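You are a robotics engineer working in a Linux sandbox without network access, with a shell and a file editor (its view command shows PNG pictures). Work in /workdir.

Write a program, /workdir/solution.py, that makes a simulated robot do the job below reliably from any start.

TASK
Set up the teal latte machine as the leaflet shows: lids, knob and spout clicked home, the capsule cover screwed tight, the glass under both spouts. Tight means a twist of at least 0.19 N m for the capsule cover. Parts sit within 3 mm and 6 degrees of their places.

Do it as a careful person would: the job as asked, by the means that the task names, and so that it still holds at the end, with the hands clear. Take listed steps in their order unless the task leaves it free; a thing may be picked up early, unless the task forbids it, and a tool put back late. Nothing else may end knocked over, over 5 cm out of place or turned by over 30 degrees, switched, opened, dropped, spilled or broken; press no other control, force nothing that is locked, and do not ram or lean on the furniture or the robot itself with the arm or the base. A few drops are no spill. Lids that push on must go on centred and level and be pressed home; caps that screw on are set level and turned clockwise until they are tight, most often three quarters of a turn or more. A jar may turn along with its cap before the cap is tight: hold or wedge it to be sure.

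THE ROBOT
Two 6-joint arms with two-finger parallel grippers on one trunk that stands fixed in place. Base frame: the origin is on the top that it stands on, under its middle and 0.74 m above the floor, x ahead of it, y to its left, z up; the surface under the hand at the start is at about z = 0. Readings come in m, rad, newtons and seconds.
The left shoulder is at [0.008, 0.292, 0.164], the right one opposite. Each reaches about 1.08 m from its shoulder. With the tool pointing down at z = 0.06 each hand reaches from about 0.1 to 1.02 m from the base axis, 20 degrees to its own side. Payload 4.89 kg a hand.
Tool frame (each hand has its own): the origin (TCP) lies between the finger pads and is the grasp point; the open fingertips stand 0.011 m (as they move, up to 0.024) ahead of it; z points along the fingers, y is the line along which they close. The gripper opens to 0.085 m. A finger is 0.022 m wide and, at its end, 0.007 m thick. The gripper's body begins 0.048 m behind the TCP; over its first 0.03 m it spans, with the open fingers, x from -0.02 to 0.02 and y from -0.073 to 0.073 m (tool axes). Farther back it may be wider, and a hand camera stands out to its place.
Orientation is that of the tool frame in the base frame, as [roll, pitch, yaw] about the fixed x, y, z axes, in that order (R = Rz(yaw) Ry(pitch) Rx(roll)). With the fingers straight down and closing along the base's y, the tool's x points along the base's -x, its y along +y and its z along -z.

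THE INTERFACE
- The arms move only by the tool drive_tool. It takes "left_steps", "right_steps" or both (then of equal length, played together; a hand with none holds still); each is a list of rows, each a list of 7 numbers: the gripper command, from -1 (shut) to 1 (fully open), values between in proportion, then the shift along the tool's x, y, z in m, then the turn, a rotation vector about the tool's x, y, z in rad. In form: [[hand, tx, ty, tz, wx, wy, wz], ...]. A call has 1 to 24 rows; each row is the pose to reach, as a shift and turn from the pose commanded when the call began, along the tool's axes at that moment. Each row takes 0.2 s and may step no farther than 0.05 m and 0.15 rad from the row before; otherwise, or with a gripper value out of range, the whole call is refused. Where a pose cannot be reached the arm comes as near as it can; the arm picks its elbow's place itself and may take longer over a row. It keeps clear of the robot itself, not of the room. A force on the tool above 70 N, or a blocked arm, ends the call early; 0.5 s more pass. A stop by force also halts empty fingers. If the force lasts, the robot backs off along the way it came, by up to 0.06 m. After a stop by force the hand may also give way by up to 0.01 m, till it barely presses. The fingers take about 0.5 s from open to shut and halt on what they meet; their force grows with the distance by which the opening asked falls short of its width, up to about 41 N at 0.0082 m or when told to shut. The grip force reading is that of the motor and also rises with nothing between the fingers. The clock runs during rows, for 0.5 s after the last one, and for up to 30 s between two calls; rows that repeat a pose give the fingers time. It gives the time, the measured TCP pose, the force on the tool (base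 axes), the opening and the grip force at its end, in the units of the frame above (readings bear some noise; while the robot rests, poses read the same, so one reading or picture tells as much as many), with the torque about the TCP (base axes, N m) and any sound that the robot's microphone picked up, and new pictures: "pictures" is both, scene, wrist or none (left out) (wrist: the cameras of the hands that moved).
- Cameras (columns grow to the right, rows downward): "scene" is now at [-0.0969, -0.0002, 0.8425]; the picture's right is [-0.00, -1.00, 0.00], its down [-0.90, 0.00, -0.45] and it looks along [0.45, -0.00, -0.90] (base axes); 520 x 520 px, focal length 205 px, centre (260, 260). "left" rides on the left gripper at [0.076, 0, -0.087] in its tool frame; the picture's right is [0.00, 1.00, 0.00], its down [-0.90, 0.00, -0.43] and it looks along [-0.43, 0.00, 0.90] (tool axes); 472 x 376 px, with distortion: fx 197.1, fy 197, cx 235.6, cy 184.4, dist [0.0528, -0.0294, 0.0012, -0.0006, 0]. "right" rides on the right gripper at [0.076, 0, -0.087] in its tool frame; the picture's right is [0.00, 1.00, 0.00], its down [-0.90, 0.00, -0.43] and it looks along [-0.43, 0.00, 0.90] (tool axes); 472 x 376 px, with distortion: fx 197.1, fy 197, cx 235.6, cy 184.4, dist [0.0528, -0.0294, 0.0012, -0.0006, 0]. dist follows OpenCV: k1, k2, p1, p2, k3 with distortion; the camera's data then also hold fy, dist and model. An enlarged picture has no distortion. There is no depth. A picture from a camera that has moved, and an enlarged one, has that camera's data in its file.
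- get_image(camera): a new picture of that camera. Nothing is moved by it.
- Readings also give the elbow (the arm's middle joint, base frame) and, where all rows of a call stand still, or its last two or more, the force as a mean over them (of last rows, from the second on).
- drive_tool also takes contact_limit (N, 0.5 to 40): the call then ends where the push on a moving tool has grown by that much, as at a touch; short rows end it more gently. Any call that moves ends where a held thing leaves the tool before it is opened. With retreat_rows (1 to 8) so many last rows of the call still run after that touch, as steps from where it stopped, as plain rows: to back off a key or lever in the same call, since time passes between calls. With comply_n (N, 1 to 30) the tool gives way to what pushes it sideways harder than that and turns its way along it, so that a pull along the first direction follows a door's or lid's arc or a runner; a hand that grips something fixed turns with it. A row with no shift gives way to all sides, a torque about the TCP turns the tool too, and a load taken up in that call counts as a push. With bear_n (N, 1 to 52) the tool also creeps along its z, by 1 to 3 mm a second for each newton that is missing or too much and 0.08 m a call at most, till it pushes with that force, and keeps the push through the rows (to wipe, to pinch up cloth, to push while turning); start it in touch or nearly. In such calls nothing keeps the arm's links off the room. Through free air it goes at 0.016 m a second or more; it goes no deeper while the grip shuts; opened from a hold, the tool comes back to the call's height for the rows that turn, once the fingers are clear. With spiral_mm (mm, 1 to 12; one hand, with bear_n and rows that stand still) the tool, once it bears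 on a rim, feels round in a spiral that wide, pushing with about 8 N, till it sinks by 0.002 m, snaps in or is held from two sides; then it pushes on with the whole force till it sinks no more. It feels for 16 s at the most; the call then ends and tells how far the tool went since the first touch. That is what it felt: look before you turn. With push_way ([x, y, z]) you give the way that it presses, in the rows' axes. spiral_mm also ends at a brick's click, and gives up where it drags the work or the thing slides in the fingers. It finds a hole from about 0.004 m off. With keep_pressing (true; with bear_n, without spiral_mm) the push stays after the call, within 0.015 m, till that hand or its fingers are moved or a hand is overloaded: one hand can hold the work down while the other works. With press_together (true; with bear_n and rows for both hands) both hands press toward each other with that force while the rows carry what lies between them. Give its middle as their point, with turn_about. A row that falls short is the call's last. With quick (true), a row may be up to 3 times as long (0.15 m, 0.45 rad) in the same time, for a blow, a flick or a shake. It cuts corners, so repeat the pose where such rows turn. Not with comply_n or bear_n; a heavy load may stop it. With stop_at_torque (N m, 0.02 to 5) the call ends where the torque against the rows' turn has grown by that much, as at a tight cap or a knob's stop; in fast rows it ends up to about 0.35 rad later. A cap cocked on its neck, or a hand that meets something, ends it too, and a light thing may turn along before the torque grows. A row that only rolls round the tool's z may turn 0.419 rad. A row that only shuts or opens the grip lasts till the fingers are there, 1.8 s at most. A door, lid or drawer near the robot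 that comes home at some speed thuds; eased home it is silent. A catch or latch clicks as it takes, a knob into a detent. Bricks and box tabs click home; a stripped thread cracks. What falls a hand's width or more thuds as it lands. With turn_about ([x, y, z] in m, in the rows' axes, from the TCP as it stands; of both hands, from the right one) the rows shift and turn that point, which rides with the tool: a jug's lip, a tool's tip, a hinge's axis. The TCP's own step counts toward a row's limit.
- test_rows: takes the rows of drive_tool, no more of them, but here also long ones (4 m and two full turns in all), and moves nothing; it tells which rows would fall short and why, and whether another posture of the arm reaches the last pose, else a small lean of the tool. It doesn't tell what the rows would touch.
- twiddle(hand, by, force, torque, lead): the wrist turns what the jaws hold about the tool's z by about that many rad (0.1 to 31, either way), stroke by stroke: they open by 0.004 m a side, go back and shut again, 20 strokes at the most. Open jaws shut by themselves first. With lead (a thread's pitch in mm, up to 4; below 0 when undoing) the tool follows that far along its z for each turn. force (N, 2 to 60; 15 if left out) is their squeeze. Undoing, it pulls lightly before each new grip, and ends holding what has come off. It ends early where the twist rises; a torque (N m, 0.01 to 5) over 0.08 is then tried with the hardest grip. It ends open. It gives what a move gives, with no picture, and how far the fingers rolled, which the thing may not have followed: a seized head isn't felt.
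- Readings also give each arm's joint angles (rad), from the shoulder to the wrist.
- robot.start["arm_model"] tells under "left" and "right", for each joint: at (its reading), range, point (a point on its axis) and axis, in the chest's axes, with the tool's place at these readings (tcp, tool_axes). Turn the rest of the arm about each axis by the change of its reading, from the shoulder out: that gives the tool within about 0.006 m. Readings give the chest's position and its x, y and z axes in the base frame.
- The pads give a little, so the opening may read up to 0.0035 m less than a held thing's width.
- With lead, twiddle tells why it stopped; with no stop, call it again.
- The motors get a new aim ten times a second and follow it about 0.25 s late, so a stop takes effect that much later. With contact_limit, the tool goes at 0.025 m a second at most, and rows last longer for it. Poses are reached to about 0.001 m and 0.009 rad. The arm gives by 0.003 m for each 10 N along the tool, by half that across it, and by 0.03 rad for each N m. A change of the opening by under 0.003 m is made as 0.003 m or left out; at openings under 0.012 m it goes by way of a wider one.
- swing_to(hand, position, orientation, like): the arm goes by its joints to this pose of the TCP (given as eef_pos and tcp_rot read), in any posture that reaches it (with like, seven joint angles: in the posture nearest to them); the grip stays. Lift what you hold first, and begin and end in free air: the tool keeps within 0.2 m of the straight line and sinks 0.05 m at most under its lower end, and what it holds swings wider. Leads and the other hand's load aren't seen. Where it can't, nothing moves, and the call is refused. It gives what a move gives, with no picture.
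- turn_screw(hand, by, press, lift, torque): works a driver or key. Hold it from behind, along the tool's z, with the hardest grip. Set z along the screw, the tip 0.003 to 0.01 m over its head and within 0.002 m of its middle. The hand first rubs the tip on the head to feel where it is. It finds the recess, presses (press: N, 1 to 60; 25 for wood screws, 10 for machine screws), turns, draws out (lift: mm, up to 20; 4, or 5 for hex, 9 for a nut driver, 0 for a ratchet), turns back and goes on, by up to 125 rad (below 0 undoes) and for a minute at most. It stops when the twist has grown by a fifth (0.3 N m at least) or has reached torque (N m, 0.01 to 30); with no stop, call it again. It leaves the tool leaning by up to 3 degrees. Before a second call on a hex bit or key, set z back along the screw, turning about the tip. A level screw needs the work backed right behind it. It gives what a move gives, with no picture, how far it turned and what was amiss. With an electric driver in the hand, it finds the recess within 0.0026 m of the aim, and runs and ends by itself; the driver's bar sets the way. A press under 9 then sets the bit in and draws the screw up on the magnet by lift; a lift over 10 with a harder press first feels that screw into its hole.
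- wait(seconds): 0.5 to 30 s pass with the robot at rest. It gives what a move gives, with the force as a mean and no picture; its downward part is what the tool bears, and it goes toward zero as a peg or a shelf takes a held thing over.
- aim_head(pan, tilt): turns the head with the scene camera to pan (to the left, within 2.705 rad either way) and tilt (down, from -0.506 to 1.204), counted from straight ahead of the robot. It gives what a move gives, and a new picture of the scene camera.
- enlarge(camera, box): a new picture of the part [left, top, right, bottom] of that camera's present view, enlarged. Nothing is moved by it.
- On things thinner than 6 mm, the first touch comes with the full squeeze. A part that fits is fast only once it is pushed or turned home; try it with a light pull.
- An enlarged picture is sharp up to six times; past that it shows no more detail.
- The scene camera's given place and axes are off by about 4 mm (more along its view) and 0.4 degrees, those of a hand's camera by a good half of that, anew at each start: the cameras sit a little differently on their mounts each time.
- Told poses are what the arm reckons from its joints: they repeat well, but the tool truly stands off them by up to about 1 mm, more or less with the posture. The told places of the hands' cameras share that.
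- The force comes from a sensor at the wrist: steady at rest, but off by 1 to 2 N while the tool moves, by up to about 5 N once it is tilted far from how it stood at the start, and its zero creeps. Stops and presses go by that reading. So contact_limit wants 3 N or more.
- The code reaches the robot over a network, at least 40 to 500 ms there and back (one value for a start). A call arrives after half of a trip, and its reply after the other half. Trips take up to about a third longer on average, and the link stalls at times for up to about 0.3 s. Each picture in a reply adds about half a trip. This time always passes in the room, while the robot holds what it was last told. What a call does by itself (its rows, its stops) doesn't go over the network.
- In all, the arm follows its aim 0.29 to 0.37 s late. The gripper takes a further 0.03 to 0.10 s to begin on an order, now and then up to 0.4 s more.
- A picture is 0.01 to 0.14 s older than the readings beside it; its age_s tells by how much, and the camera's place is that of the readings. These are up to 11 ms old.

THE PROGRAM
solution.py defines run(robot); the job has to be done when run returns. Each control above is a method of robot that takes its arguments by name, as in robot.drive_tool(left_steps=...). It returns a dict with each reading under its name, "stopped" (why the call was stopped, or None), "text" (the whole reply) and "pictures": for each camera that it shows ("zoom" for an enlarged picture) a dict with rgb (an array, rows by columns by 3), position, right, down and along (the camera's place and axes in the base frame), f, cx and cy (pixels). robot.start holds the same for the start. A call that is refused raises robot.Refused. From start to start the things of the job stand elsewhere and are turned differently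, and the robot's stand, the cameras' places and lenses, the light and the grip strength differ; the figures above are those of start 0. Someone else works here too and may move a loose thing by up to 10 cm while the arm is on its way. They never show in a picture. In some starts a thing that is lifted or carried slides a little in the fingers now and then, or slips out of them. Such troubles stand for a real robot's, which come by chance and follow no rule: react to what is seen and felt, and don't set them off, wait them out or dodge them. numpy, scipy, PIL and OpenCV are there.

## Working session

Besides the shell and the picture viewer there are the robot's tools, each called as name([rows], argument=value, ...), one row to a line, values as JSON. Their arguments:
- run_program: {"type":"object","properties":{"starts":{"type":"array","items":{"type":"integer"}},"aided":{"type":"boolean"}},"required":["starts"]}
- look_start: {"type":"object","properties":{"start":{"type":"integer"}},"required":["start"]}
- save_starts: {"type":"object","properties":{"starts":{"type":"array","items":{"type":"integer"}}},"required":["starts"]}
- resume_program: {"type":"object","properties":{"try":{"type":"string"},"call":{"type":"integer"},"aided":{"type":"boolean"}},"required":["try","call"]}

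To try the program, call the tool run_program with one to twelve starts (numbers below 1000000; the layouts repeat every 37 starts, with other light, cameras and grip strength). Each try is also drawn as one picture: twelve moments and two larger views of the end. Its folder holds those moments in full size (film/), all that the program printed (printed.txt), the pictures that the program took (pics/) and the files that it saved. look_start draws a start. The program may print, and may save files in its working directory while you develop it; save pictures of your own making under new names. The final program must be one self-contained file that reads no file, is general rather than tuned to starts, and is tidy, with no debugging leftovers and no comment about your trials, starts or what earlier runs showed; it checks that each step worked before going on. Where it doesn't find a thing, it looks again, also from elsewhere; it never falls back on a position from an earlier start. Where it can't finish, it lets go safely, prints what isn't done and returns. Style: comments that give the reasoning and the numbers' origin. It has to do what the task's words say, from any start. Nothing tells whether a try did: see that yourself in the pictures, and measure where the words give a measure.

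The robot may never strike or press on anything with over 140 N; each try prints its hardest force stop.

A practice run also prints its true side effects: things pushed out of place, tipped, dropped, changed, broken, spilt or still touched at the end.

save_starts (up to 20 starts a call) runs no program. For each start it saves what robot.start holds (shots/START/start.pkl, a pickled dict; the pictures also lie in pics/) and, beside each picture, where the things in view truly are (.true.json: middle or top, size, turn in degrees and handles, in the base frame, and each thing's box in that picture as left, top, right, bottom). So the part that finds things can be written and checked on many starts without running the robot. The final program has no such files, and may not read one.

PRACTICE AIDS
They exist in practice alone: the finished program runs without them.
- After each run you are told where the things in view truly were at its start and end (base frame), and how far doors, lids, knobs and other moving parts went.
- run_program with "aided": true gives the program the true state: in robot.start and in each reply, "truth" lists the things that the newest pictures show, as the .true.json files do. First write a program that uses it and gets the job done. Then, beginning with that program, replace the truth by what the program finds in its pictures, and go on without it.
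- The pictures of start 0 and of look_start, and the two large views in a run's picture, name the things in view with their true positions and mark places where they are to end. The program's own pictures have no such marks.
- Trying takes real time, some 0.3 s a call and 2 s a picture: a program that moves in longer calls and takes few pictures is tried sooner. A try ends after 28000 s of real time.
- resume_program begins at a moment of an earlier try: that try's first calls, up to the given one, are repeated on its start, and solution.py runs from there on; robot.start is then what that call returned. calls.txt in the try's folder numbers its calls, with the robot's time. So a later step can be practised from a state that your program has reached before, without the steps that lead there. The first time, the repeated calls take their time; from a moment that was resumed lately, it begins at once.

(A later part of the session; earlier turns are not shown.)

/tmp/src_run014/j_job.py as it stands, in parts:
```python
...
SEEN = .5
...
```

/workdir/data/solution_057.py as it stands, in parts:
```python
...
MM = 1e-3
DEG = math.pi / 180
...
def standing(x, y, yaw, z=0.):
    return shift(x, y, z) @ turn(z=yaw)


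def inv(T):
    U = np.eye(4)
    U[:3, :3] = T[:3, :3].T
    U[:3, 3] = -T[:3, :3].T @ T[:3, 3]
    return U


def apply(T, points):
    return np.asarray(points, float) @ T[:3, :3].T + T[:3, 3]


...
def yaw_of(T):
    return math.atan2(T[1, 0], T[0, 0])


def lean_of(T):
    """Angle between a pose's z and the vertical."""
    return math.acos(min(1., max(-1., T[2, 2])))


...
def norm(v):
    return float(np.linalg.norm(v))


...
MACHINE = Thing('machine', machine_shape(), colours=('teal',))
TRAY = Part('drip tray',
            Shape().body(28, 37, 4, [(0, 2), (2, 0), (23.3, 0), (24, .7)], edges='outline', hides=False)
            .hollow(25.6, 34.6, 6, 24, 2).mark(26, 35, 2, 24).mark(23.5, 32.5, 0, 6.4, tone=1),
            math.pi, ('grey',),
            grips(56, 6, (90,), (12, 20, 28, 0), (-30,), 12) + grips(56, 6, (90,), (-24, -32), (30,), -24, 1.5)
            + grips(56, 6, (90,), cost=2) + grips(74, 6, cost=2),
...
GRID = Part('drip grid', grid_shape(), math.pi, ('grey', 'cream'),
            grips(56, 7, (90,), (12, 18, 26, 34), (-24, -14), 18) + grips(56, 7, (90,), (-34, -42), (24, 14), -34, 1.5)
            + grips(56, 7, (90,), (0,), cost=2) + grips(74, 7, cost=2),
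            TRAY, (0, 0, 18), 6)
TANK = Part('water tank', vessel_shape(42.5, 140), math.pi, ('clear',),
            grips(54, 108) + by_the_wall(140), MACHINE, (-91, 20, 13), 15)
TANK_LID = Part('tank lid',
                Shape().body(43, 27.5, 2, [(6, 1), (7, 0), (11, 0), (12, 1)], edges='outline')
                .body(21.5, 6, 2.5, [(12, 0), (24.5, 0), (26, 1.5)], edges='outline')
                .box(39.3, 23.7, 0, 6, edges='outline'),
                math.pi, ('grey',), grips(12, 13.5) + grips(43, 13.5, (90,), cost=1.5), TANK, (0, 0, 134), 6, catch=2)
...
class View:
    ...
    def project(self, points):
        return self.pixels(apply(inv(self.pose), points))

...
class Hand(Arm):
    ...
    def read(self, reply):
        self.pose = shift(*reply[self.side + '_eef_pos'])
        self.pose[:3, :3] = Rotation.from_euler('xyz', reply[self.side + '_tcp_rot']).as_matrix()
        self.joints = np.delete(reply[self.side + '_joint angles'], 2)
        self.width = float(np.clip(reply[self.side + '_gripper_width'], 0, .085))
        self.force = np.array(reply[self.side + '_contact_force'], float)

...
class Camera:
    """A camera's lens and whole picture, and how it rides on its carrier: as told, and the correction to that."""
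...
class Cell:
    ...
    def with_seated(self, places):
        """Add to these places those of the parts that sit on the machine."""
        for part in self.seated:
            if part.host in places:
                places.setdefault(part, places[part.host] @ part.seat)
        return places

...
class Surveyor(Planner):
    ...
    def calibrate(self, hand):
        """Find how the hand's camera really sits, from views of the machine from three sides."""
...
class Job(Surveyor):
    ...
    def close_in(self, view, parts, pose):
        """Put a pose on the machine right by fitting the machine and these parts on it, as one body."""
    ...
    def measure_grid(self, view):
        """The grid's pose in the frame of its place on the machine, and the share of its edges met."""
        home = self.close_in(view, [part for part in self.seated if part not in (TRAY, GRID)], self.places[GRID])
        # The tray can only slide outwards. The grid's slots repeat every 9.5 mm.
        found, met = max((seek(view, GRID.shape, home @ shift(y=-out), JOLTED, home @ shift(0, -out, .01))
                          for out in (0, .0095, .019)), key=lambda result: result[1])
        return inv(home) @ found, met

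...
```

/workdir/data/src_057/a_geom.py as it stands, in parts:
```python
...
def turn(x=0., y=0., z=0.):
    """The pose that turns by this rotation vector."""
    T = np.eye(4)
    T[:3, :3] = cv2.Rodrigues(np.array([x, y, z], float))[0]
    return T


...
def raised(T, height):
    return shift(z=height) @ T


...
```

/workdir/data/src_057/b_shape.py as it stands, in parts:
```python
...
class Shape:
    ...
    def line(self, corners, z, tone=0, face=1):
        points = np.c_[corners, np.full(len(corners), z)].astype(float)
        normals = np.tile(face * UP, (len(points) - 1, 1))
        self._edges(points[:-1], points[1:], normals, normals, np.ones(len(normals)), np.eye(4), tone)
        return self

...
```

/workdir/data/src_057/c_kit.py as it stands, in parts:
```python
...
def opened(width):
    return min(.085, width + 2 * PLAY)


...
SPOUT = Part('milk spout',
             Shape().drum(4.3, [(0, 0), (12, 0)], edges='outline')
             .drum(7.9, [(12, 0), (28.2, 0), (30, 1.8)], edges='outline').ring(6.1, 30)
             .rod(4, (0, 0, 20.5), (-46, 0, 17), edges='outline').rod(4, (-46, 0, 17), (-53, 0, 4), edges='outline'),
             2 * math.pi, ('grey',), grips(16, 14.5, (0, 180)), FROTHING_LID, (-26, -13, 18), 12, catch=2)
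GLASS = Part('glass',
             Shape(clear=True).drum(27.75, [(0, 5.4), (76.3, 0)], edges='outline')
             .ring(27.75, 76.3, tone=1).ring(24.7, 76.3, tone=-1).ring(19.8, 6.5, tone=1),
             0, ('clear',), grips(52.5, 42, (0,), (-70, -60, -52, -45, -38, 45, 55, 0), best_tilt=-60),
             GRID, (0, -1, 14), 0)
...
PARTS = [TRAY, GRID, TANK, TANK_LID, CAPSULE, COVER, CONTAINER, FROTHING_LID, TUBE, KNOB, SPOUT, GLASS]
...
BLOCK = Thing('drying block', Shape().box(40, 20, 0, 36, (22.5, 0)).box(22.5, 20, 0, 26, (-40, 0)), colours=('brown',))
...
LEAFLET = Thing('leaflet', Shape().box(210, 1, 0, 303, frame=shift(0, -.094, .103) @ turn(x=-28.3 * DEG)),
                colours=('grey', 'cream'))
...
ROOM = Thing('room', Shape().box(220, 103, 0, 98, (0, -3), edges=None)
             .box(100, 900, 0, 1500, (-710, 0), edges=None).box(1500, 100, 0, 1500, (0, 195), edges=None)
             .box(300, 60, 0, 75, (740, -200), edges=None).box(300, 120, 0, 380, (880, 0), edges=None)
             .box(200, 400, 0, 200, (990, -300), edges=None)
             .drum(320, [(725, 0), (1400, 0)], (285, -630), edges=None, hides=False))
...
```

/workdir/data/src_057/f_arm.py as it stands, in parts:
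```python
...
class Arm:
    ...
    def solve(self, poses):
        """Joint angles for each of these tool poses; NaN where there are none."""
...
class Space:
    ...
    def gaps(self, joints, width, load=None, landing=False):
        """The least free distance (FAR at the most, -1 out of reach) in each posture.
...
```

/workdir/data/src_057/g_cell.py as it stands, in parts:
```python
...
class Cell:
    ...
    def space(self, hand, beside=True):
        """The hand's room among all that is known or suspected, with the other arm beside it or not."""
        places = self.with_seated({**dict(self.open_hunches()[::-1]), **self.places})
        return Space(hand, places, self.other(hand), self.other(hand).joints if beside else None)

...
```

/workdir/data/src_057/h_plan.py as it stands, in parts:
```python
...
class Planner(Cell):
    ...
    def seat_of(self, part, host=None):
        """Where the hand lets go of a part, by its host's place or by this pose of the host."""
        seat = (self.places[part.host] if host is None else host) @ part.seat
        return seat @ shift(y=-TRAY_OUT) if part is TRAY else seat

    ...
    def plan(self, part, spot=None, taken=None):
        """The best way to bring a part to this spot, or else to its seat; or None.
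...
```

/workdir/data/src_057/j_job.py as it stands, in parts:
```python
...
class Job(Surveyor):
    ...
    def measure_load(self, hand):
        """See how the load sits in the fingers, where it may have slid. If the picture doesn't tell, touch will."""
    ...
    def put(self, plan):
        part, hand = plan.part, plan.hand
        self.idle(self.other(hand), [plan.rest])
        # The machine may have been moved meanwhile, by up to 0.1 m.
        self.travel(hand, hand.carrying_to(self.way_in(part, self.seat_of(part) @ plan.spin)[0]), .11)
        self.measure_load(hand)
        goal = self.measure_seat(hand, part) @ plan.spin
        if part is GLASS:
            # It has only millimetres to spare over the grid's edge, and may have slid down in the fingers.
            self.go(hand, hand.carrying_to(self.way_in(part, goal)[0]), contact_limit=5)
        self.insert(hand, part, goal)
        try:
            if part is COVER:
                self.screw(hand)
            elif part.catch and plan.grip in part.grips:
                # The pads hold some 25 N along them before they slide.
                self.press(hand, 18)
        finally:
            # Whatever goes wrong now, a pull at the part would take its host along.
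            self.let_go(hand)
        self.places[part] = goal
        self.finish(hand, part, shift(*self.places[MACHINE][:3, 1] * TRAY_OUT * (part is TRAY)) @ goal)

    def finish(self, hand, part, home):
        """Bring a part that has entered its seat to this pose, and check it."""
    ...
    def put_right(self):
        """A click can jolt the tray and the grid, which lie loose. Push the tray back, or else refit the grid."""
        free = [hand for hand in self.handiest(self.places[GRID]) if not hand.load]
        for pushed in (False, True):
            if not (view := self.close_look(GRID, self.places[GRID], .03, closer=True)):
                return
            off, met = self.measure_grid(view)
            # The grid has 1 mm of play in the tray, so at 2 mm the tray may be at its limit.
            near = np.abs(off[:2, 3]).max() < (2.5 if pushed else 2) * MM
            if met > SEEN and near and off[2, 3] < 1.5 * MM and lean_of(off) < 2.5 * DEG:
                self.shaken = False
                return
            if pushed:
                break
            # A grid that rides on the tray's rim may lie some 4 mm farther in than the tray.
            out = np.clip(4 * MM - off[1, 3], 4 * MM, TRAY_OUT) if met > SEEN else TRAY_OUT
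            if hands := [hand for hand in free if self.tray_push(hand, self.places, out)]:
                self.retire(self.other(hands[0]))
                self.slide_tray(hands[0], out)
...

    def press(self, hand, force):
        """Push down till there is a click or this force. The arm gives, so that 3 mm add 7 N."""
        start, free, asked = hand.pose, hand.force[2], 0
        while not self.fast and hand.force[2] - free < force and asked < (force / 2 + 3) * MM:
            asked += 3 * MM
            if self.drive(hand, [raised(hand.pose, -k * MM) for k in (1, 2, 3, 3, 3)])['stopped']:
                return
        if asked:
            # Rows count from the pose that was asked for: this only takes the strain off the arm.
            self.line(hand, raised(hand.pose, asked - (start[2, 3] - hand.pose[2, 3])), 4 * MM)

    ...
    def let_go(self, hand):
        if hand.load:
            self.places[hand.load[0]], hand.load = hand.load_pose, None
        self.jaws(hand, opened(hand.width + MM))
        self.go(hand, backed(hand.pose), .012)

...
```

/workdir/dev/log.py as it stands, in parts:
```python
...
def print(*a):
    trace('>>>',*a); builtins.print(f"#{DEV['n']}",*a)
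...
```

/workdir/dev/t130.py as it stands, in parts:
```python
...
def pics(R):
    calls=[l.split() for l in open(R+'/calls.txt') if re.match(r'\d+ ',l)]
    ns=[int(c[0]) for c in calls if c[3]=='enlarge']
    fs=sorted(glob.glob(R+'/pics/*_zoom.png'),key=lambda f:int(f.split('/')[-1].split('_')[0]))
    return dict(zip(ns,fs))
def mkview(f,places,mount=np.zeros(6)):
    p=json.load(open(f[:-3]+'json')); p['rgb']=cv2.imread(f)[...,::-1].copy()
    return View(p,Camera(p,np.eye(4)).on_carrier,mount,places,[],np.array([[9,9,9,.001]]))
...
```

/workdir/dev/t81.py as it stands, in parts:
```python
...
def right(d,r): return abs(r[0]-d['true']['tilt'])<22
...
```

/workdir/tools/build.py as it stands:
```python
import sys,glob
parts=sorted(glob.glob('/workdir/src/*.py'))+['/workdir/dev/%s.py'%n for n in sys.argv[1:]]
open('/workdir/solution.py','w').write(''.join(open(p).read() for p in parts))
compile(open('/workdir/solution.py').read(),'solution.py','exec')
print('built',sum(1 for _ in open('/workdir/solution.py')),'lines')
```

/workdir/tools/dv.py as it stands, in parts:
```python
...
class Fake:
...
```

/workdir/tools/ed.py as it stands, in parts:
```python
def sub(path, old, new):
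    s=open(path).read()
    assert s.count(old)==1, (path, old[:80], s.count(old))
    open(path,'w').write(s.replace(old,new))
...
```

View /workdir/pics/g1256b.png

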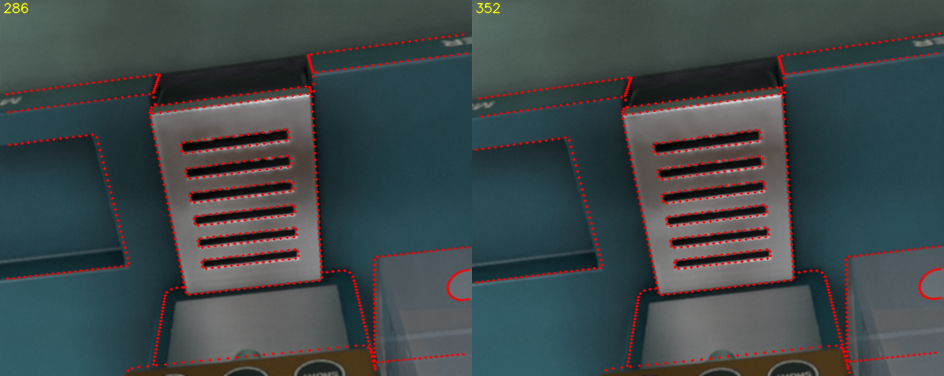

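View /workdir/pics/s1237b.png

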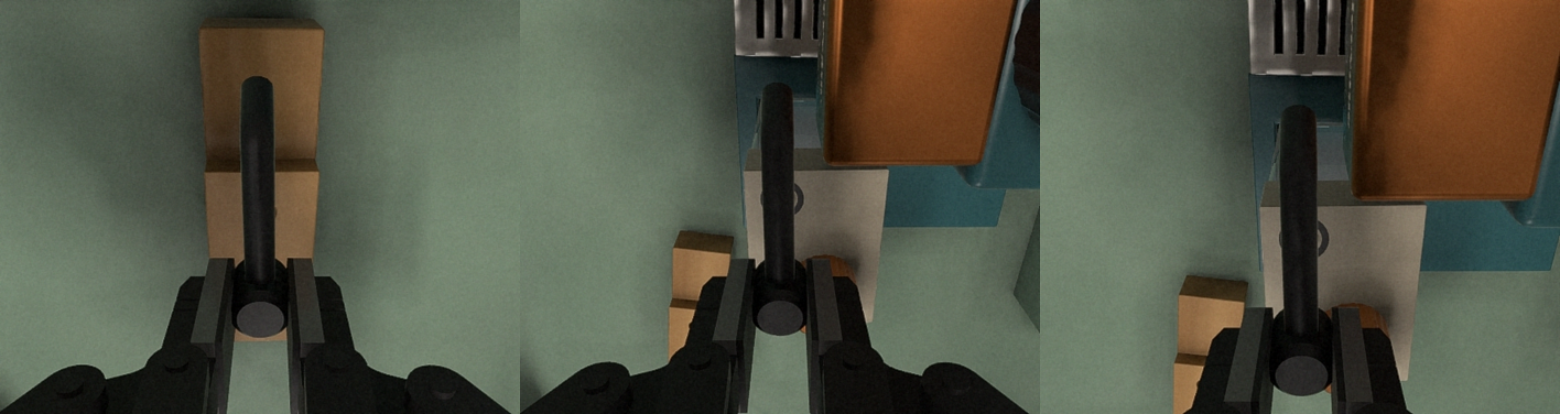

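```bash
cd /workdir
cat > dev/t131.py <<'E'
src=open('/workdir/dev/t130.py').read().split("if __name__")[0]; exec(src)
run,s=sys.argv[1:3]
row=[l for l in open(f'/workdir/data/ends_{run}.txt') if l.startswith(s+'|')][0]
mx,my,ma=map(float,row.split('|')[1].split()); M=standing(mx*MM,my*MM,ma*DEG)
R=f'/workdir/runs/{run}_start{s}'; P=pics(R)
j=Job(Fake(0)); j.places[MACHINE]=M; j.seated=[TRAY,GRID,TANK,TANK_LID]; j.with_seated(j.places)
def mid(t,T): p=apply(T,t.shape.hull); return (p.min(0)+p.max(0))/2
meta={n:json.load(open(f[:-3]+'json')) for n,f in P.items()}
def aimed(p,pt,d):
    T=Camera(dict(p,rgb=0),np.eye(4)).on_carrier; c=apply(inv(T),pt)
    return abs(norm(c)-d)<(.02 if d>.3 else .006) and abs(c[0]/c[2])<.07 and abs(c[1]/c[2]+.268)<.07
cal=[n for n in P if n<45 and aimed(meta[n],mid(MACHINE,M),.33)]
mounts=[]
for some in (cal[:3],cal[3:6]):
    h=j.hands[0]; h.camera.mount=np.zeros(6); jj=copy.copy(j); jj.places={MACHINE:M}
    jj.look_round=lambda *a:[mkview(P[n],jj.places,h.camera.mount) for n in some]
    try: jj.calibrate(h); mounts.append(h.camera.mount.copy())
    except Trouble: pass
for n in P:
    if not aimed(meta[n],mid(GRID,j.places[GRID]),.28): continue
    v=mkview(P[n],j.places); c=v.project(mid(GRID,j.places[GRID]))/v.size
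    if np.abs(c-.5).max()>.08 or v.f/v.size[0]<1: continue
    vs=[mkview(P[n],j.places,m) for m in mounts]
    homes=[j.close_in(v,[TANK,TANK_LID],j.places[GRID]) for v in vs]
    k=int(np.argmin([norm((h-j.places[GRID])[:3,3]) for h in homes]))
    off,met=j.measure_grid(vs[k])
    print(s,n,len(cal),'cam',k,'off',off[:3,3]*1e3,f'lean {lean_of(off)/DEG:.1f} yaw {yaw_of(off)/DEG:.1f} met {met:.2f}',flush=True)
E
nproc; mkdir -p /tmp/g; (for r in 057 052; do cut -d'|' -f1 data/ends_$r.txt | sed "s/^/$r /"; done | OMP_NUM_THREADS=1 OPENBLAS_NUM_THREADS=1 nohup xargs -P 3 -L1 sh -c 'python3 dev/t131.py $0 $1 > /tmp/g/$1.txt 2>&1' >/dev/null 2>&1 &)
cat > solution.py <<'E'
import numpy as np
from scipy.spatial.transform import Rotation
def run(robot):
    def show(tag, r):
        t = {x['name']: x for x in robot.get_image(camera='left')['truth']}
        print(tag, np.round(np.array(r['left_eef_pos'])*1e3,1), r['left_tcp_rot'], r['left_contact_force'], r['left_gripper_width'], 'snap' in r['text'],
              [(n, t[n]['centre'], t[n]['yaw'], t[n].get('tilt')) for n in ('milk spout', 'frothing lid') if n in t])
    r = robot.start
    show('start', r)
    for k in range(2):
        d = Rotation.from_euler('xyz', r['left_tcp_rot']).inv().apply([0, 0, -.001])
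        r = robot.drive_tool(left_steps=[[6/42.5-1, *map(float, d*s), 0, 0, 0] for s in (1, 2, 3, 3, 3)])
        show('press', r)
E
```

```text
2
```

resume_program(try="057_start1237", call=610, aided=true)

```text
start 1237: the program ran to its end; ended at 978 s after 5 calls; force stops 0; side effects: lm spout is still touched; picture: runs/058_start1237/film.png
truly, at the start (base frame, m): teal latte machine middle [0.395, 0.033, 0.092], turned -90.0 degrees; small drip tray middle [0.358, 0.258, 0.012], turned 133.0 degrees; drip grid middle [0.487, 0.256, 0.007], turned -31.0 degrees; tall water tank middle [0.55, 0.406, 0.07], turned -143.0 degrees; purple coffee capsule middle [0.267, -0.059, 0.013], turned 104.0 degrees; short milk container middle [0.412, -0.218, 0.048], turned 6.0 degrees; suction tube middle [0.263, -0.236, 0.069], turned -98.0 degrees; latte glass middle [0.416, 0.356, 0.038], turned -72.0 degrees; water tank lid middle [0.176, 0.274, 0.013], turned 97.0 degrees; capsule cover middle [0.209, 0.062, 0.023], turned -132.0 degrees; frothing lid middle [0.21, -0.357, 0.015], turned 147.0 degrees; froth knob middle [0.211, -0.015, 0.011], turned 113.0 degrees; milk spout middle [0.274, -0.165, 0.038], turned -98.0 degrees; leaflet middle [0.624, 0.03, 0.233], turned -90.0 degrees; drying block middle [0.27, -0.19, 0.018], turned -98.0 degrees; letter d middle [0.443, -0.446, 0.038], turned -90.0 degrees
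truly, at the end (base frame, m): teal latte machine middle [0.395, 0.033, 0.092], turned -90.0 degrees; small drip tray middle [0.349, 0.03, 0.02], turned 89.0 degrees; drip grid middle [0.35, 0.03, 0.033], turned 89.0 degrees; tall water tank middle [0.415, 0.123, 0.082], turned 90.0 degrees; short milk container middle [0.35, -0.061, 0.059], turned 90.0 degrees; suction tube middle [0.354, -0.075, 0.083], turned -70.0 degrees; latte glass middle [0.416, 0.356, 0.038], turned -72.0 degrees; water tank lid middle [0.415, 0.123, 0.159], turned 90.0 degrees; capsule cover middle [0.42, 0.03, 0.198], turned 96.0 degrees; frothing lid middle [0.35, -0.061, 0.116], turned -90.0 degrees; froth knob middle [0.354, -0.075, 0.142], turned 97.0 degrees; milk spout middle [0.335, -0.011, 0.134], turned -85.0 degrees; drying block middle [0.27, -0.19, 0.018], turned -98.0 degrees; leaflet middle [0.624, 0.03, 0.233], turned -90.0 degrees; letter d middle [0.443, -0.446, 0.038], turned -90.0 degrees; letter h middle [0.387, -0.446, 0.038], turned -90.0 degrees
start [336.8 -34.9 157.1] [3.138, 0.065, 1.564] [-0.6, 0.6, 4.9] 0.016 False [('milk spout', [0.335, -0.011, 0.135], -85.0, 2), ('frothing lid', [0.35, -0.061, 0.116], -90.0, 0)]
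press [337.1 -34.9 156.8] [3.138, 0.065, 1.564] [-2.1, 2.1, 12.0] 0.016 False [('milk spout', [0.335, -0.011, 0.134], -85.0, 2), ('frothing lid', [0.35, -0.061, 0.116], -90.0, 0)]
press [337.4 -35.  155.7] [3.138, 0.065, 1.562] [-3.4, 3.2, 17.5] 0.016 True [('milk spout', [0.335, -0.011, 0.134], -85.0, 0), ('frothing lid', [0.35, -0.061, 0.116], -90.0, 0)]
```

```bash
cd /workdir && cp solution.py dev/probe_spout.py && cp data/solution_057.py solution.py; cat /tmp/g/*.txt | cut -c1-150
```

```text
1184 316 6 cam 1 off [ 0.18 -0.17  0.09] lean 0.1 yaw 0.1 met 0.91
1184 555 6 cam 0 off [-1.12 -0.73 -3.25] lean 0.5 yaw -0.1 met 0.88
1184 563 6 cam 1 off [-0.54 -0.06 -0.05] lean 0.3 yaw 0.3 met 0.91
1184 633 6 cam 0 off [ 0.16  1.19 -2.57] lean 0.3 yaw 0.0 met 0.90
1184 725 6 cam 0 off [ 0.24  1.15 -2.83] lean 0.1 yaw -0.1 met 0.90
1184 774 6 cam 0 off [ 0.2   1.29 -3.23] lean 0.7 yaw 0.0 met 0.88
1187 222 6 cam 0 off [-1.33 -0.67  0.21] lean 0.5 yaw -0.0 met 0.95
1187 295 6 cam 0 off [-0.17 -0.69  0.14] lean 0.5 yaw -0.1 met 0.95
1187 373 6 cam 0 off [-0.88 -0.81  0.19] lean 0.4 yaw -0.1 met 0.95
1187 444 6 cam 0 off [-0.99 -0.81  0.29] lean 0.5 yaw -0.2 met 0.95
1187 481 6 cam 0 off [-1.01 -0.83  0.26] lean 0.5 yaw -0.2 met 0.95
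1190 275 6 cam 0 off [ 0.45 -0.91 -0.5 ] lean 0.4 yaw 0.1 met 0.96
1190 347 6 cam 0 off [-0.48 -0.89 -0.6 ] lean 0.4 yaw 0.2 met 0.95
1190 427 6 cam 0 off [-0.01 -0.92 -0.67] lean 0.5 yaw 0.1 met 0.95
1190 508 6 cam 0 off [-0.03 -0.82 -0.71] lean 0.3 yaw 0.0 met 0.95
1190 549 6 cam 0 off [-0.08 -0.9  -0.57] lean 0.5 yaw 0.0 met 0.95
1193 219 6 cam 1 off [-0.09  0.5  -0.01] lean 0.3 yaw -0.4 met 0.88
1193 295 6 cam 1 off [-0.69 -0.09  1.52] lean 0.7 yaw 0.1 met 0.87
1193 303 6 cam 1 off [-0.08  0.62  0.11] lean 0.6 yaw -0.2 met 0.89
1193 377 6 cam 1 off [0.17 0.02 0.95] lean 0.6 yaw 0.1 met 0.87
1193 385 6 cam 1 off [0.16 0.31 0.37] lean 0.7 yaw -0.1 met 0.89
1193 418 6 cam 1 off [-0.03 -0.6   0.4 ] lean 0.7 yaw -0.0 met 0.86
1193 500 6 cam 1 off [-0.11 -0.49  0.27] lean 1.1 yaw 0.1 met 0.85
1193 540 6 cam 1 off [ 0.04 -0.76  0.72] lean 0.7 yaw -0.1 met 0.84
1193 548 6 cam 1 off [-0.01 -0.67  0.7 ] lean 0.6 yaw -0.0 met 0.86
1196 261 6 cam 0 off [-0.62  0.19 -0.16] lean 0.2 yaw 0.5 met 0.95
1196 336 6 cam 0 off [-0.35  0.1   0.27] lean 0.2 yaw 0.6 met 0.94
1196 415 6 cam 0 off [0.13 0.17 0.04] lean 0.3 yaw 0.6 met 0.94
1196 500 6 cam 0 off [ 0.19  0.52 -0.69] lean 0.4 yaw 0.6 met 0.94
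1196 532 6 cam 0 off [0.21 0.16 0.  ] lean 0.2 yaw 0.6 met 0.93
1199 242 6 cam 0 off [-0.64 -0.67 -0.22] lean 0.3 yaw 0.0 met 0.96
1199 318 6 cam 0 off [-0.63 -0.44 -0.43] lean 0.3 yaw 0.1 met 0.97
1199 398 6 cam 0 off [ 0.33 -0.6  -0.38] lean 0.3 yaw 0.0 met 0.96
1199 470 6 cam 0 off [ 0.24 -0.59 -0.35] lean 0.4 yaw -0.0 met 0.96
1199 508 6 cam 0 off [ 0.18 -0.64 -0.36] lean 0.3 yaw -0.1 met 0.96
1203 263 6 cam 1 off [ 1.44 -2.71  0.2 ] lean 0.3 yaw 0.2 met 0.96
1203 271 6 cam 1 off [ 1.47 -0.22  0.19] lean 0.2 yaw 0.3 met 0.96
1203 350 6 cam 1 off [ 1.43 -0.16  0.25] lean 0.1 yaw 0.3 met 0.96
1203 425 6 cam 1 off [ 1.23 -0.26  0.06] lean 0.1 yaw 0.1 met 0.96
1203 495 6 cam 1 off [ 1.24 -0.23  0.05] lean 0.2 yaw 0.2 met 0.96
1203 588 6 cam 1 off [ 1.28 -0.35  0.27] lean 0.0 yaw 0.1 met 0.95
1205 241 6 cam 1 off [ 0.84 -0.82  0.5 ] lean 0.2 yaw -0.4 met 0.93
1205 335 6 cam 0 off [ 1.4  -1.43  2.29] lean 0.2 yaw -0.2 met 0.93
1205 430 6 cam 1 off [ 0.65 -0.54 -0.03] lean 0.2 yaw -0.6 met 0.93
1205 521 6 cam 1 off [ 0.68 -0.58  0.02] lean 0.2 yaw -0.6 met 0.92
1205 623 6 cam 1 off [ 0.59 -0.63  0.1 ] lean 0.1 yaw -0.5 met 0.92
1208 358 6 cam 1 off [-0.15 -1.06  0.43] lean 0.4 yaw 0.8 met 0.91
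1208 432 6 cam 1 off [-0.09 -1.07  0.48] lean 0.5 yaw 0.7 met 0.92
1208 507 6 cam 1 off [-0.64 -0.96 -0.2 ] lean 0.5 yaw 0.4 met 0.91
1208 572 6 cam 1 off [ 0.14 -1.63 -0.21] lean 0.7 yaw 1.0 met 0.92
1208 608 6 cam 1 off [-0.   -2.04  0.62] lean 0.1 yaw 1.1 met 0.91
1211 242 6 cam 0 off [ 0.31 -1.33  0.09] lean 0.3 yaw -0.4 met 0.94
1211 315 6 cam 0 off [ 1.26 -1.4   0.33] lean 0.3 yaw -0.4 met 0.94
1211 390 6 cam 1 off [-0.07 -2.35  3.56] lean 0.5 yaw -0.3 met 0.94
1211 466 6 cam 0 off [ 1.   -1.16 -0.45] lean 0.5 yaw -0.5 met 0.93
1211 515 6 cam 0 off [ 0.88 -1.24 -0.09] lean 0.1 yaw -0.5 met 0.93
1214 257 5 cam 0 off [ 0.65 -0.87 -0.36] lean 0.3 yaw 0.1 met 0.97
1214 346 5 cam 0 off [ 0.69 -0.88 -0.29] lean 0.2 yaw 0.1 met 0.97
1214 443 5 cam 0 off [ 0.65 -0.9  -0.27] lean 0.1 yaw 0.1 met 0.96
1214 516 5 cam 0 off [ 0.6  -0.92 -0.27] lean 0.1 yaw 0.1 met 0.96
1214 550 5 cam 0 off [ 0.24 -0.79 -0.61] lean 0.1 yaw 0.1 met 0.96
1217 226 6 cam 0 off [ 0.2   0.31 -2.13] lean 0.1 yaw -0.7 met 0.96
1217 302 6 cam 1 off [ 0.03  0.17 -1.34] lean 0.3 yaw -0.7 met 0.96
1217 412 6 cam 1 off [ 0.19 -0.11 -0.9 ] lean 0.2 yaw -0.7 met 0.95
1217 491 6 cam 1 off [ 0.25 -0.02 -1.  ] lean 0.0 yaw -0.7 met 0.95
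1217 526 6 cam 0 off [ 0.6   0.56 -2.5 ] lean 0.2 yaw -0.9 met 0.96
1222 266 6 cam 1 off [ 0.18 -0.25 -1.55] lean 0.5 yaw -0.1 met 0.94
1222 342 6 cam 1 off [ 0.16 -0.43 -1.28] lean 0.3 yaw -0.1 met 0.94
1222 420 6 cam 1 off [ 0.31 -0.55 -0.93] lean 0.3 yaw -0.1 met 0.94
1222 495 6 cam 1 off [ 0.3  -0.39 -1.23] lean 0.5 yaw -0.1 met 0.95
1222 534 6 cam 1 off [ 0.28 -0.6  -0.85] lean 0.4 yaw -0.1 met 0.93
1225 339 6 cam 0 off [-0.35  0.29 -1.16] lean 0.1 yaw -0.1 met 0.98
1225 413 6 cam 0 off [-0.47  0.07 -0.61] lean 0.4 yaw 0.0 met 0.97
1225 523 6 cam 0 off [-0.01 -0.   -0.56] lean 0.2 yaw -0.1 met 0.96
1225 609 6 cam 0 off [ 0.12  0.04 -0.61] lean 0.2 yaw -0.2 met 0.97
1225 649 6 cam 0 off [ 0.37 -0.   -0.33] lean 0.3 yaw -0.1 met 0.96
1228 224 6 cam 0 off [ 0.22 -1.19 -0.61] lean 0.2 yaw -1.2 met 0.96
1228 295 6 cam 0 off [ 0.1 -1.2 -0.4] lean 0.2 yaw -1.1 met 0.96
1228 390 6 cam 0 off [ 0.54 -1.29 -0.4 ] lean 0.0 yaw -1.2 met 0.95
1228 470 6 cam 0 off [-0.11 -2.71 -0.38] lean 0.6 yaw -0.2 met 0.95
1228 478 6 cam 0 off [ 0.79  0.28 -0.45] lean 0.2 yaw 0.2 met 0.95
1228 512 6 cam 0 off [ 0.76  0.16 -0.25] lean 0.1 yaw 0.2 met 0.94
1231 250 6 cam 1 off [-0.59  0.45 -1.  ] lean 0.1 yaw -1.2 met 0.95
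1231 323 6 cam 1 off [-0.63  0.38 -0.88] lean 0.1 yaw -1.1 met 0.94
1231 398 6 cam 1 off [-0.39  0.3  -0.7 ] lean 0.1 yaw -1.1 met 0.94
1231 484 6 cam 1 off [-0.43  0.24 -0.61] lean 0.2 yaw -1.1 met 0.94
1231 530 6 cam 1 off [-0.42  0.21 -0.59] lean 0.2 yaw -1.1 met 0.94
1234 222 6 cam 1 off [ 0.5  -0.72  0.15] lean 0.2 yaw -0.7 met 0.89
1234 298 6 cam 1 off [ 0.72 -0.52 -0.25] lean 1.0 yaw -0.9 met 0.88
1234 388 6 cam 1 off [ 0.82 -0.83  0.55] lean 0.1 yaw -0.6 met 0.86
1234 475 6 cam 1 off [ 0.83 -0.84  0.52] lean 0.2 yaw -0.5 met 0.87
1234 572 6 cam 1 off [ 0.77 -0.94  0.57] lean 0.3 yaw -0.5 met 0.87
1237 299 6 cam 0 off [-0.17 -0.18  0.03] lean 0.2 yaw -1.1 met 0.95
1237 375 6 cam 0 off [-0.18 -0.37  0.2 ] lean 0.1 yaw -1.0 met 0.95
1237 502 6 cam 0 off [ 0.67 -0.22 -0.2 ] lean 0.1 yaw -1.1 met 0.95
1237 589 6 cam 0 off [ 0.7  -0.24 -0.22] lean 0.1 yaw -1.1 met 0.94
1237 623 6 cam 0 off [ 0.28 -0.27 -0.09] lean 0.2 yaw -1.0 met 0.92
1239 339 6 cam 0 off [ 0.61 -0.87  0.85] lean 0.3 yaw -0.3 met 0.98
1239 409 6 cam 0 off [ 0.62 -0.99  1.15] lean 0.3 yaw -0.3 met 0.97
1239 471 6 cam 0 off [ 0.51 -0.78  0.77] lean 0.3 yaw -0.3 met 0.97
1239 559 6 cam 1 off [-0.12  0.19 -1.77] lean 0.4 yaw -0.4 met 0.97
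1239 630 6 cam 0 off [ 0.71 -1.17  1.51] lean 0.2 yaw -0.2 met 0.97
1243 272 6 cam 0 off [-1.07 -0.74 -0.4 ] lean 0.3 yaw 0.3 met 0.97
1243 350 6 cam 0 off [-1.05 -0.77 -0.33] lean 0.2 yaw 0.3 met 0.97
1243 435 6 cam 0 off [-0.71 -0.8  -0.44] lean 0.3 yaw 0.3 met 0.97
1243 521 6 cam 0 off [ 2.14 -4.64  2.79] lean 4.5 yaw 2.0 met 0.95
1243 529 6 cam 0 off [ 1.91 -1.13  3.2 ] lean 4.5 yaw 1.8 met 0.94
1243 618 6 cam 0 off [-0.   -1.02 -0.87] lean 0.4 yaw 0.8 met 0.97
1243 653 6 cam 0 off [-0.04 -1.11 -0.71] lean 0.4 yaw 0.8 met 0.96
1246 238 6 cam 1 off [-0.63 -0.66 -0.67] lean 0.3 yaw 0.2 met 0.94
1246 313 6 cam 1 off [-0.46 -0.61 -0.85] lean 0.2 yaw 0.1 met 0.94
1246 382 6 cam 1 off [-0.25 -0.82 -0.41] lean 0.3 yaw 0.2 met 0.94
1246 456 6 cam 1 off [-0.33 -0.77 -0.54] lean 0.3 yaw 0.2 met 0.93
1246 503 6 cam 1 off [-0.28 -0.6  -0.83] lean 0.4 yaw 0.2 met 0.92
1249 217 6 cam 1 off [ 0.11 -1.3   0.69] lean 0.6 yaw -0.2 met 0.89
1249 297 6 cam 1 off [ 0.33 -0.51 -0.96] lean 0.8 yaw -0.3 met 0.90
1249 357 6 cam 1 off [ 0.45  0.2  -0.2 ] lean 0.4 yaw -0.7 met 0.90
1249 447 6 cam 1 off [ 0.56 -0.12  0.46] lean 0.2 yaw -0.6 met 0.90
1249 500 6 cam 1 off [0.51 0.   0.24] lean 0.3 yaw -0.6 met 0.89
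1252 298 6 cam 1 off [ 1.02 -0.61 -0.19] lean 0.5 yaw -0.2 met 0.94
1252 361 6 cam 1 off [ 0.13 -0.81  0.3 ] lean 0.5 yaw -0.1 met 0.94
1252 434 6 cam 1 off [ 0.55 -0.79  0.22] lean 0.5 yaw -0.2 met 0.94
1252 518 6 cam 1 off [ 0.61 -0.62 -0.17] lean 0.4 yaw -0.2 met 0.93
1252 549 6 cam 1 off [ 0.64 -0.13 -1.27] lean 0.6 yaw -0.4 met 0.92
1256 231 6 cam 0 off [ 0.06 -1.48  1.53] lean 0.6 yaw -0.2 met 0.86
1256 239 6 cam 0 off [-0.1  -0.42  1.14] lean 0.5 yaw 0.2 met 0.85
1256 286 6 cam 0 off [ 1.   -0.24  1.67] lean 0.3 yaw 0.1 met 0.86
1256 294 6 cam 0 off [ 0.93 -0.19  1.71] lean 0.3 yaw 0.2 met 0.87
1256 344 6 cam 0 off [ 1.07 -0.78  1.46] lean 0.4 yaw -0.3 met 0.86
1256 352 6 cam 0 off [ 1.01 -0.49  1.4 ] lean 0.4 yaw -0.2 met 0.85
1256 402 6 cam 0 off [ 0.9  -0.82  1.52] lean 0.4 yaw 0.0 met 0.85
1256 410 6 cam 0 off [ 0.98 -0.74  1.86] lean 0.9 yaw -0.0 met 0.87
1256 484 6 cam 0 off [ 0.88 -0.44  1.55] lean 0.3 yaw 0.1 met 0.87
1256 492 6 cam 0 off [ 0.9  -0.5   1.66] lean 0.3 yaw 0.0 met 0.87
1256 618 6 cam 0 off [ 0.5  -1.82  1.32] lean 0.6 yaw 0.1 met 0.86
1256 626 6 cam 0 off [ 0.66 -0.8   1.93] lean 0.7 yaw -0.1 met 0.86
1256 645 6 cam 0 off [ 0.62 -0.71  1.69] lean 0.4 yaw 0.0 met 0.87
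1256 653 6 cam 0 off [ 0.59 -0.57  1.42] lean 0.4 yaw 0.1 met 0.86
1256 731 6 cam 0 off [ 0.2  -0.85  1.33] lean 0.3 yaw -0.2 met 0.87
1256 818 6 cam 0 off [ 0.25 -0.78  1.26] lean 0.3 yaw -0.2 met 0.87
1256 826 6 cam 0 off [ 0.24 -0.99  1.73] lean 0.3 yaw -0.1 met 0.86
1256 841 6 cam 0 off [ 0.25 -1.05  1.84] lean 0.2 yaw -0.1 met 0.86
1256 851 6 cam 0 off [ 0.43 -0.96  1.62] lean 0.3 yaw -0.2 met 0.87
1256 876 6 cam 0 off [ 0.33 -0.93  1.58] lean 0.0 yaw -0.2 met 0.86
1256 941 6 cam 0 off [-1.37 -1.78  1.5 ] lean 0.5 yaw -0.1 met 0.86
1256 949 6 cam 0 off [-1.09 -1.15  1.36] lean 0.7 yaw -0.2 met 0.87
```

```bash
cd /workdir && python3 - <<'E'
exec(open('tools/ed.py').read())
sub('src/j_job.py','''            if met > SEEN and near and off[2, 3] < 1.5 * MM and lean_of(off) < 2.5 * DEG:
''','''            # On the rim it leans by over 4 degrees, or lies 6 mm high. A picture tells these to 1 degree and 2 mm.
            if met > SEEN and near and off[2, 3] < 3 * MM and lean_of(off) < 2.2 * DEG:
''')
sub('src/j_job.py','''            elif part.catch and plan.grip in part.grips:
''','''            elif part.catch and plan.grip in part.grips and (part is not SPOUT or self.aim_spout(hand, goal)):
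''')
sub('src/j_job.py','''    def press(self, hand, force):
''','''    def aim_spout(self, hand, goal):
        """Turn the spout back where its round head has rolled between the pads on the way in. Tells if it is right."""
        for _ in range(3):
            self.measure_load(hand)
            swing = yaw_of(inv(goal) @ hand.load_pose)
            # A picture tells the swing to about a degree, and 6 are allowed.
            if abs(swing) < 2.5 * DEG:
                return True
            tool = goal @ turn(z=-swing) @ inv(goal) @ hand.pose
            if self.space(hand).gaps(hand.solve(tool), opened(hand.width))[0] < MM:
                break
            self.line(hand, tool, contact_limit=8)
        return abs(swing) < 4 * DEG

    def press(self, hand, force):
''')
E
grep -n -A22 "def gaps" src/f_arm.py | head -60; grep -n -A3 "def yaw_of" src/a_geom.py; ls dev | grep -v "^t[0-9]" | tr '\n' ' '
cat >> dev/t131.py <<'E'
E
sed 's/^for n in P:$/print([list(np.round(m,5)) for m in mounts]); sys.exit()\nfor n in P:/' dev/t131.py > dev/t132.py; python3 dev/t132.py 057 1237 | sed 's/np.float64//g' | tee /tmp/mounts.txt
python3 -c "
import pickle; s=pickle.load(open('/workdir/shots/16/start.pkl','rb')); print({k:s['arm_model'][k]['point'][0] for k in ('left','right')})" | tee /tmp/feet.txt
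```

```text
132:    def gaps(self, joints, width, load=None, landing=False):
133-        """The least free distance (FAR at the most, -1 out of reach) in each posture.
134-
135-        load is (part, its pose in the tool). In landing, the fingers may come down close to
136-        what lies under them.
137-        """
138-        joints = np.reshape(joints, (-1, 6))
139-        gaps = np.full(len(joints), -1.)
140-        valid = np.isfinite(joints).all(1) & (joints[:, 0] > self.pans[0]) & (joints[:, 0] < self.pans[1])
141-        if not valid.any():
142-            return gaps
143-        poses, links = self.arm.links(joints[valid])
144-        fingers, body = hand_balls(round(width, 3))
145-        if load:
146-            hull = apply(load[1], load[0].shape.hull)
147-            fingers = np.vstack([fingers, np.c_[hull, np.full(len(hull), 2 * MM)]])
148-        groups = [(links[:, 6:], self.arm.BULK[6:] + self.arm.margin, self.blocks, False),
149-                  (carried(poses, body), body[:, 3], self.blocks + self.collars, False),
150-                  (carried(poses, fingers), fingers[:, 3], self.blocks + self.collars, landing)]
151-        least = np.minimum(self.FAR, ball_gaps(links[:, 6:], self.arm.RADII[6:] + 4 * MM, self.other, self.other_radii))
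152-        for middles, radii, blocks, lands in groups:
153-            centre, lowest = middles.mean(1), (middles[..., 2] - radii).min(1)
154-            extent = (np.linalg.norm(middles - centre[:, None], axis=2) + radii).max(1)
77:def yaw_of(T):
78-    return math.atan2(T[1, 0], T[0, 0])
79-
80-
aided.py c1.py cases.py cases1.py cases2.py cases3.py cases4.py e1.py e2.py e3.py e4.py heap.py jolt.py log.py m1.py m2.py m3.py m4.py m5.py m6.py mast2.py mastlook.py mkatt.py names.py only_survey.py probe_spout.py res24.py routes.py s1.py s2.py s3.py sabo.py slips.py two.py u1.py u10.py u11.py u2.py u3.py u4.py u5.py u6.py u7.py u8.py u9.py v1.py v2.py v3.py v4.py v5.py v6.py v7.py v8.py v9.py w1.py w2.py w3.py w4.py w5.py w6.py w7.py w8.py w9.py xlib.py z1.py z2.py [[(0.00257), (-0.0017), (-0.00336), (-0.0077), (0.00065), (-0.0016)], [(-0.00278), (-0.00335), (0.00032), (-0.0033), (0.0023), (-0.00652)]]Traceback (most recent call last):
  File "<string>", line 2, in <module>
    import pickle; s=pickle.load(open('/workdir/shots/16/start.pkl','rb')); print({k:s['arm_model'][k]['point'][0] for k in ('left','right')})
                                 ~~~~^^^^^^^^^^^^^^^^^^^^^^^^^^^^^^^^^^^^
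FileNotFoundError: [Errno 2] No such file or directory: '/workdir/shots/16/start.pkl'
```

```bash
cd /workdir && head -30 dev/res24.py; python3 - <<'E'
import pickle
s=pickle.load(open('/workdir/shots/0/start.pkl','rb'))
feet={k:{'point':[list(map(float,s['arm_model'][k]['point'][0]))]} for k in ('left','right')}
open('/workdir/dev/res57.py','w').write(f'''

def run(robot):
    st=dict(robot.start); st['pictures']={{c:robot.get_image(camera=c)['pictures'][c] for c in ('left','right','scene')}}
    st.setdefault('arm_model',{feet})
    class R:
        start=st
        def __getattr__(s,k): return getattr(robot,k)
    j=Job(R()); j.ready=True
    for h,m in zip(j.hands,{open('/tmp/mounts.txt').read().strip()}): h.camera.mount[:]=m
    j.places[MACHINE]=standing(.395,.033,-90*DEG); j.places[ROOM]=j.places[LEAFLET]=standing(.9,.03,-90*DEG); del j.places[ROOM]
    j.seated=PARTS[:10]; j.with_seated(j.places); j.places[GLASS]=standing(.416,.356,0); j.places[BLOCK]=standing(.27,-.19,-98*DEG)
    h=j.hands[0]; h.opening=.006; goal=j.seat_of(SPOUT); h.load=SPOUT,inv(h.pose)@raised(goal,.0015)
    def show(tag):
        t={{x['name']:x for x in robot.get_image(camera='left')['truth']}}
        print(tag,h.force,j.fast,[(n,t[n]['centre'],t[n]['yaw'],t[n].get('tilt')) for n in ('milk spout','frothing lid') if n in t])
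    ml=Job.measure_load
    def m(s,hand):
        ml(s,hand); show(f"measured {{yaw_of(inv(goal)@hand.load_pose)/DEG:.1f}} gap {{s.space(hand).gaps(hand.joints,opened(hand.width))[0]*1e3:.1f}}")
    Job.measure_load=m
    ok=j.aim_spout(h,goal); print('aimed',ok)
    j.press(h,18); show('pressed'); j.let_go(h); show('let go'); j.places[SPOUT]=goal; j.finish(h,SPOUT,goal); show('end')
''')
E
python3 tools/build.py res57
```

```text
_inner = _run
def _run(robot):
    start = robot.start
    start.setdefault('pictures', {})
    for cam in ('scene', 'left', 'right'):
        start['pictures'][cam] = robot.robot.get_image(camera=cam)['pictures'][cam]
    start.setdefault('arm_model', {'left': {'point': [[.06, .42, 0]]}, 'right': {'point': [[.06, -.42, 0]]}})
    job = Job(robot)
    left, right = job.hands
    job.line(right, shift(.08, .05, .12) @ right.pose)
    job.retire(right)
    job.jaws(right, .085); job.jaws(left, .085)
    job.seated = [TRAY, GRID, TANK, TANK_LID]
    job.get_bearings()
    job.with_seated(job.places)
    job.dropped.add(CAPSULE)
    job.lose(CAPSULE, standing(.129, -.346, 0))
    try:
        for _ in range(1):
            job.install(job.unfitted()[0])
    except Trouble as trouble:
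        print(f'Giving up: {trouble}.')
    job.wind_up()
    DEV['truth'] = {}
built 2695 lines
```

resume_program(try="057_start1237", call=610, aided=true)

```text
start 1237: the program ran to its end; ended at 989 s after 16 calls; force stops 0; side effects: none; picture: runs/059_start1237/film.png
truly, at the start (base frame, m): teal latte machine middle [0.395, 0.033, 0.092], turned -90.0 degrees; small drip tray middle [0.358, 0.258, 0.012], turned 133.0 degrees; drip grid middle [0.487, 0.256, 0.007], turned -31.0 degrees; tall water tank middle [0.55, 0.406, 0.07], turned -143.0 degrees; purple coffee capsule middle [0.267, -0.059, 0.013], turned 104.0 degrees; short milk container middle [0.412, -0.218, 0.048], turned 6.0 degrees; suction tube middle [0.263, -0.236, 0.069], turned -98.0 degrees; latte glass middle [0.416, 0.356, 0.038], turned -72.0 degrees; water tank lid middle [0.176, 0.274, 0.013], turned 97.0 degrees; capsule cover middle [0.209, 0.062, 0.023], turned -132.0 degrees; frothing lid middle [0.21, -0.357, 0.015], turned 147.0 degrees; froth knob middle [0.211, -0.015, 0.011], turned 113.0 degrees; milk spout middle [0.274, -0.165, 0.038], turned -98.0 degrees; leaflet middle [0.624, 0.03, 0.233], turned -90.0 degrees; drying block middle [0.27, -0.19, 0.018], turned -98.0 degrees; letter d middle [0.443, -0.446, 0.038], turned -90.0 degrees
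truly, at the end (base frame, m): teal latte machine middle [0.395, 0.033, 0.092], turned -90.0 degrees; small drip tray middle [0.349, 0.03, 0.02], turned 89.0 degrees; drip grid middle [0.35, 0.03, 0.033], turned 89.0 degrees; tall water tank middle [0.415, 0.123, 0.082], turned 90.0 degrees; short milk container middle [0.35, -0.061, 0.06], turned 90.0 degrees; suction tube middle [0.354, -0.075, 0.083], turned -70.0 degrees; latte glass middle [0.416, 0.356, 0.038], turned -72.0 degrees; water tank lid middle [0.415, 0.123, 0.159], turned 90.0 degrees; capsule cover middle [0.42, 0.03, 0.198], turned 96.0 degrees; frothing lid middle [0.35, -0.061, 0.116], turned -90.0 degrees; froth knob middle [0.354, -0.075, 0.142], turned 97.0 degrees; milk spout middle [0.335, -0.011, 0.134], turned -85.0 degrees; leaflet middle [0.624, 0.03, 0.233], turned -90.0 degrees; drying block middle [0.27, -0.19, 0.018], turned -98.0 degrees; letter d middle [0.443, -0.446, 0.038], turned -90.0 degrees; letter h middle [0.387, -0.446, 0.038], turned -90.0 degrees
measured 5.7 gap 0.4 [-0.6  0.6  4.9] False [('milk spout', [0.335, -0.011, 0.135], -85.0, 2), ('frothing lid', [0.35, -0.061, 0.116], -90.0, 0)]
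aimed False
pressed [-1.7  1.2  7. ] True [('milk spout', [0.335, -0.011, 0.134], -85.0, 0), ('frothing lid', [0.35, -0.061, 0.116], -90.0, 0)]
let go [-0.4  0.3 -0.2] True [('milk spout', [0.335, -0.011, 0.134], -85.0, 0), ('frothing lid', [0.35, -0.061, 0.116], -90.0, 0)]
The milk spout is fast, but the pictures do not show it squarely in its place.
end [-0.1  0.3 -0.4] True [('milk spout', [0.335, -0.011, 0.134], -85.0, 0), ('frothing lid', [0.35, -0.061, 0.116], -90.0, 0)]
```

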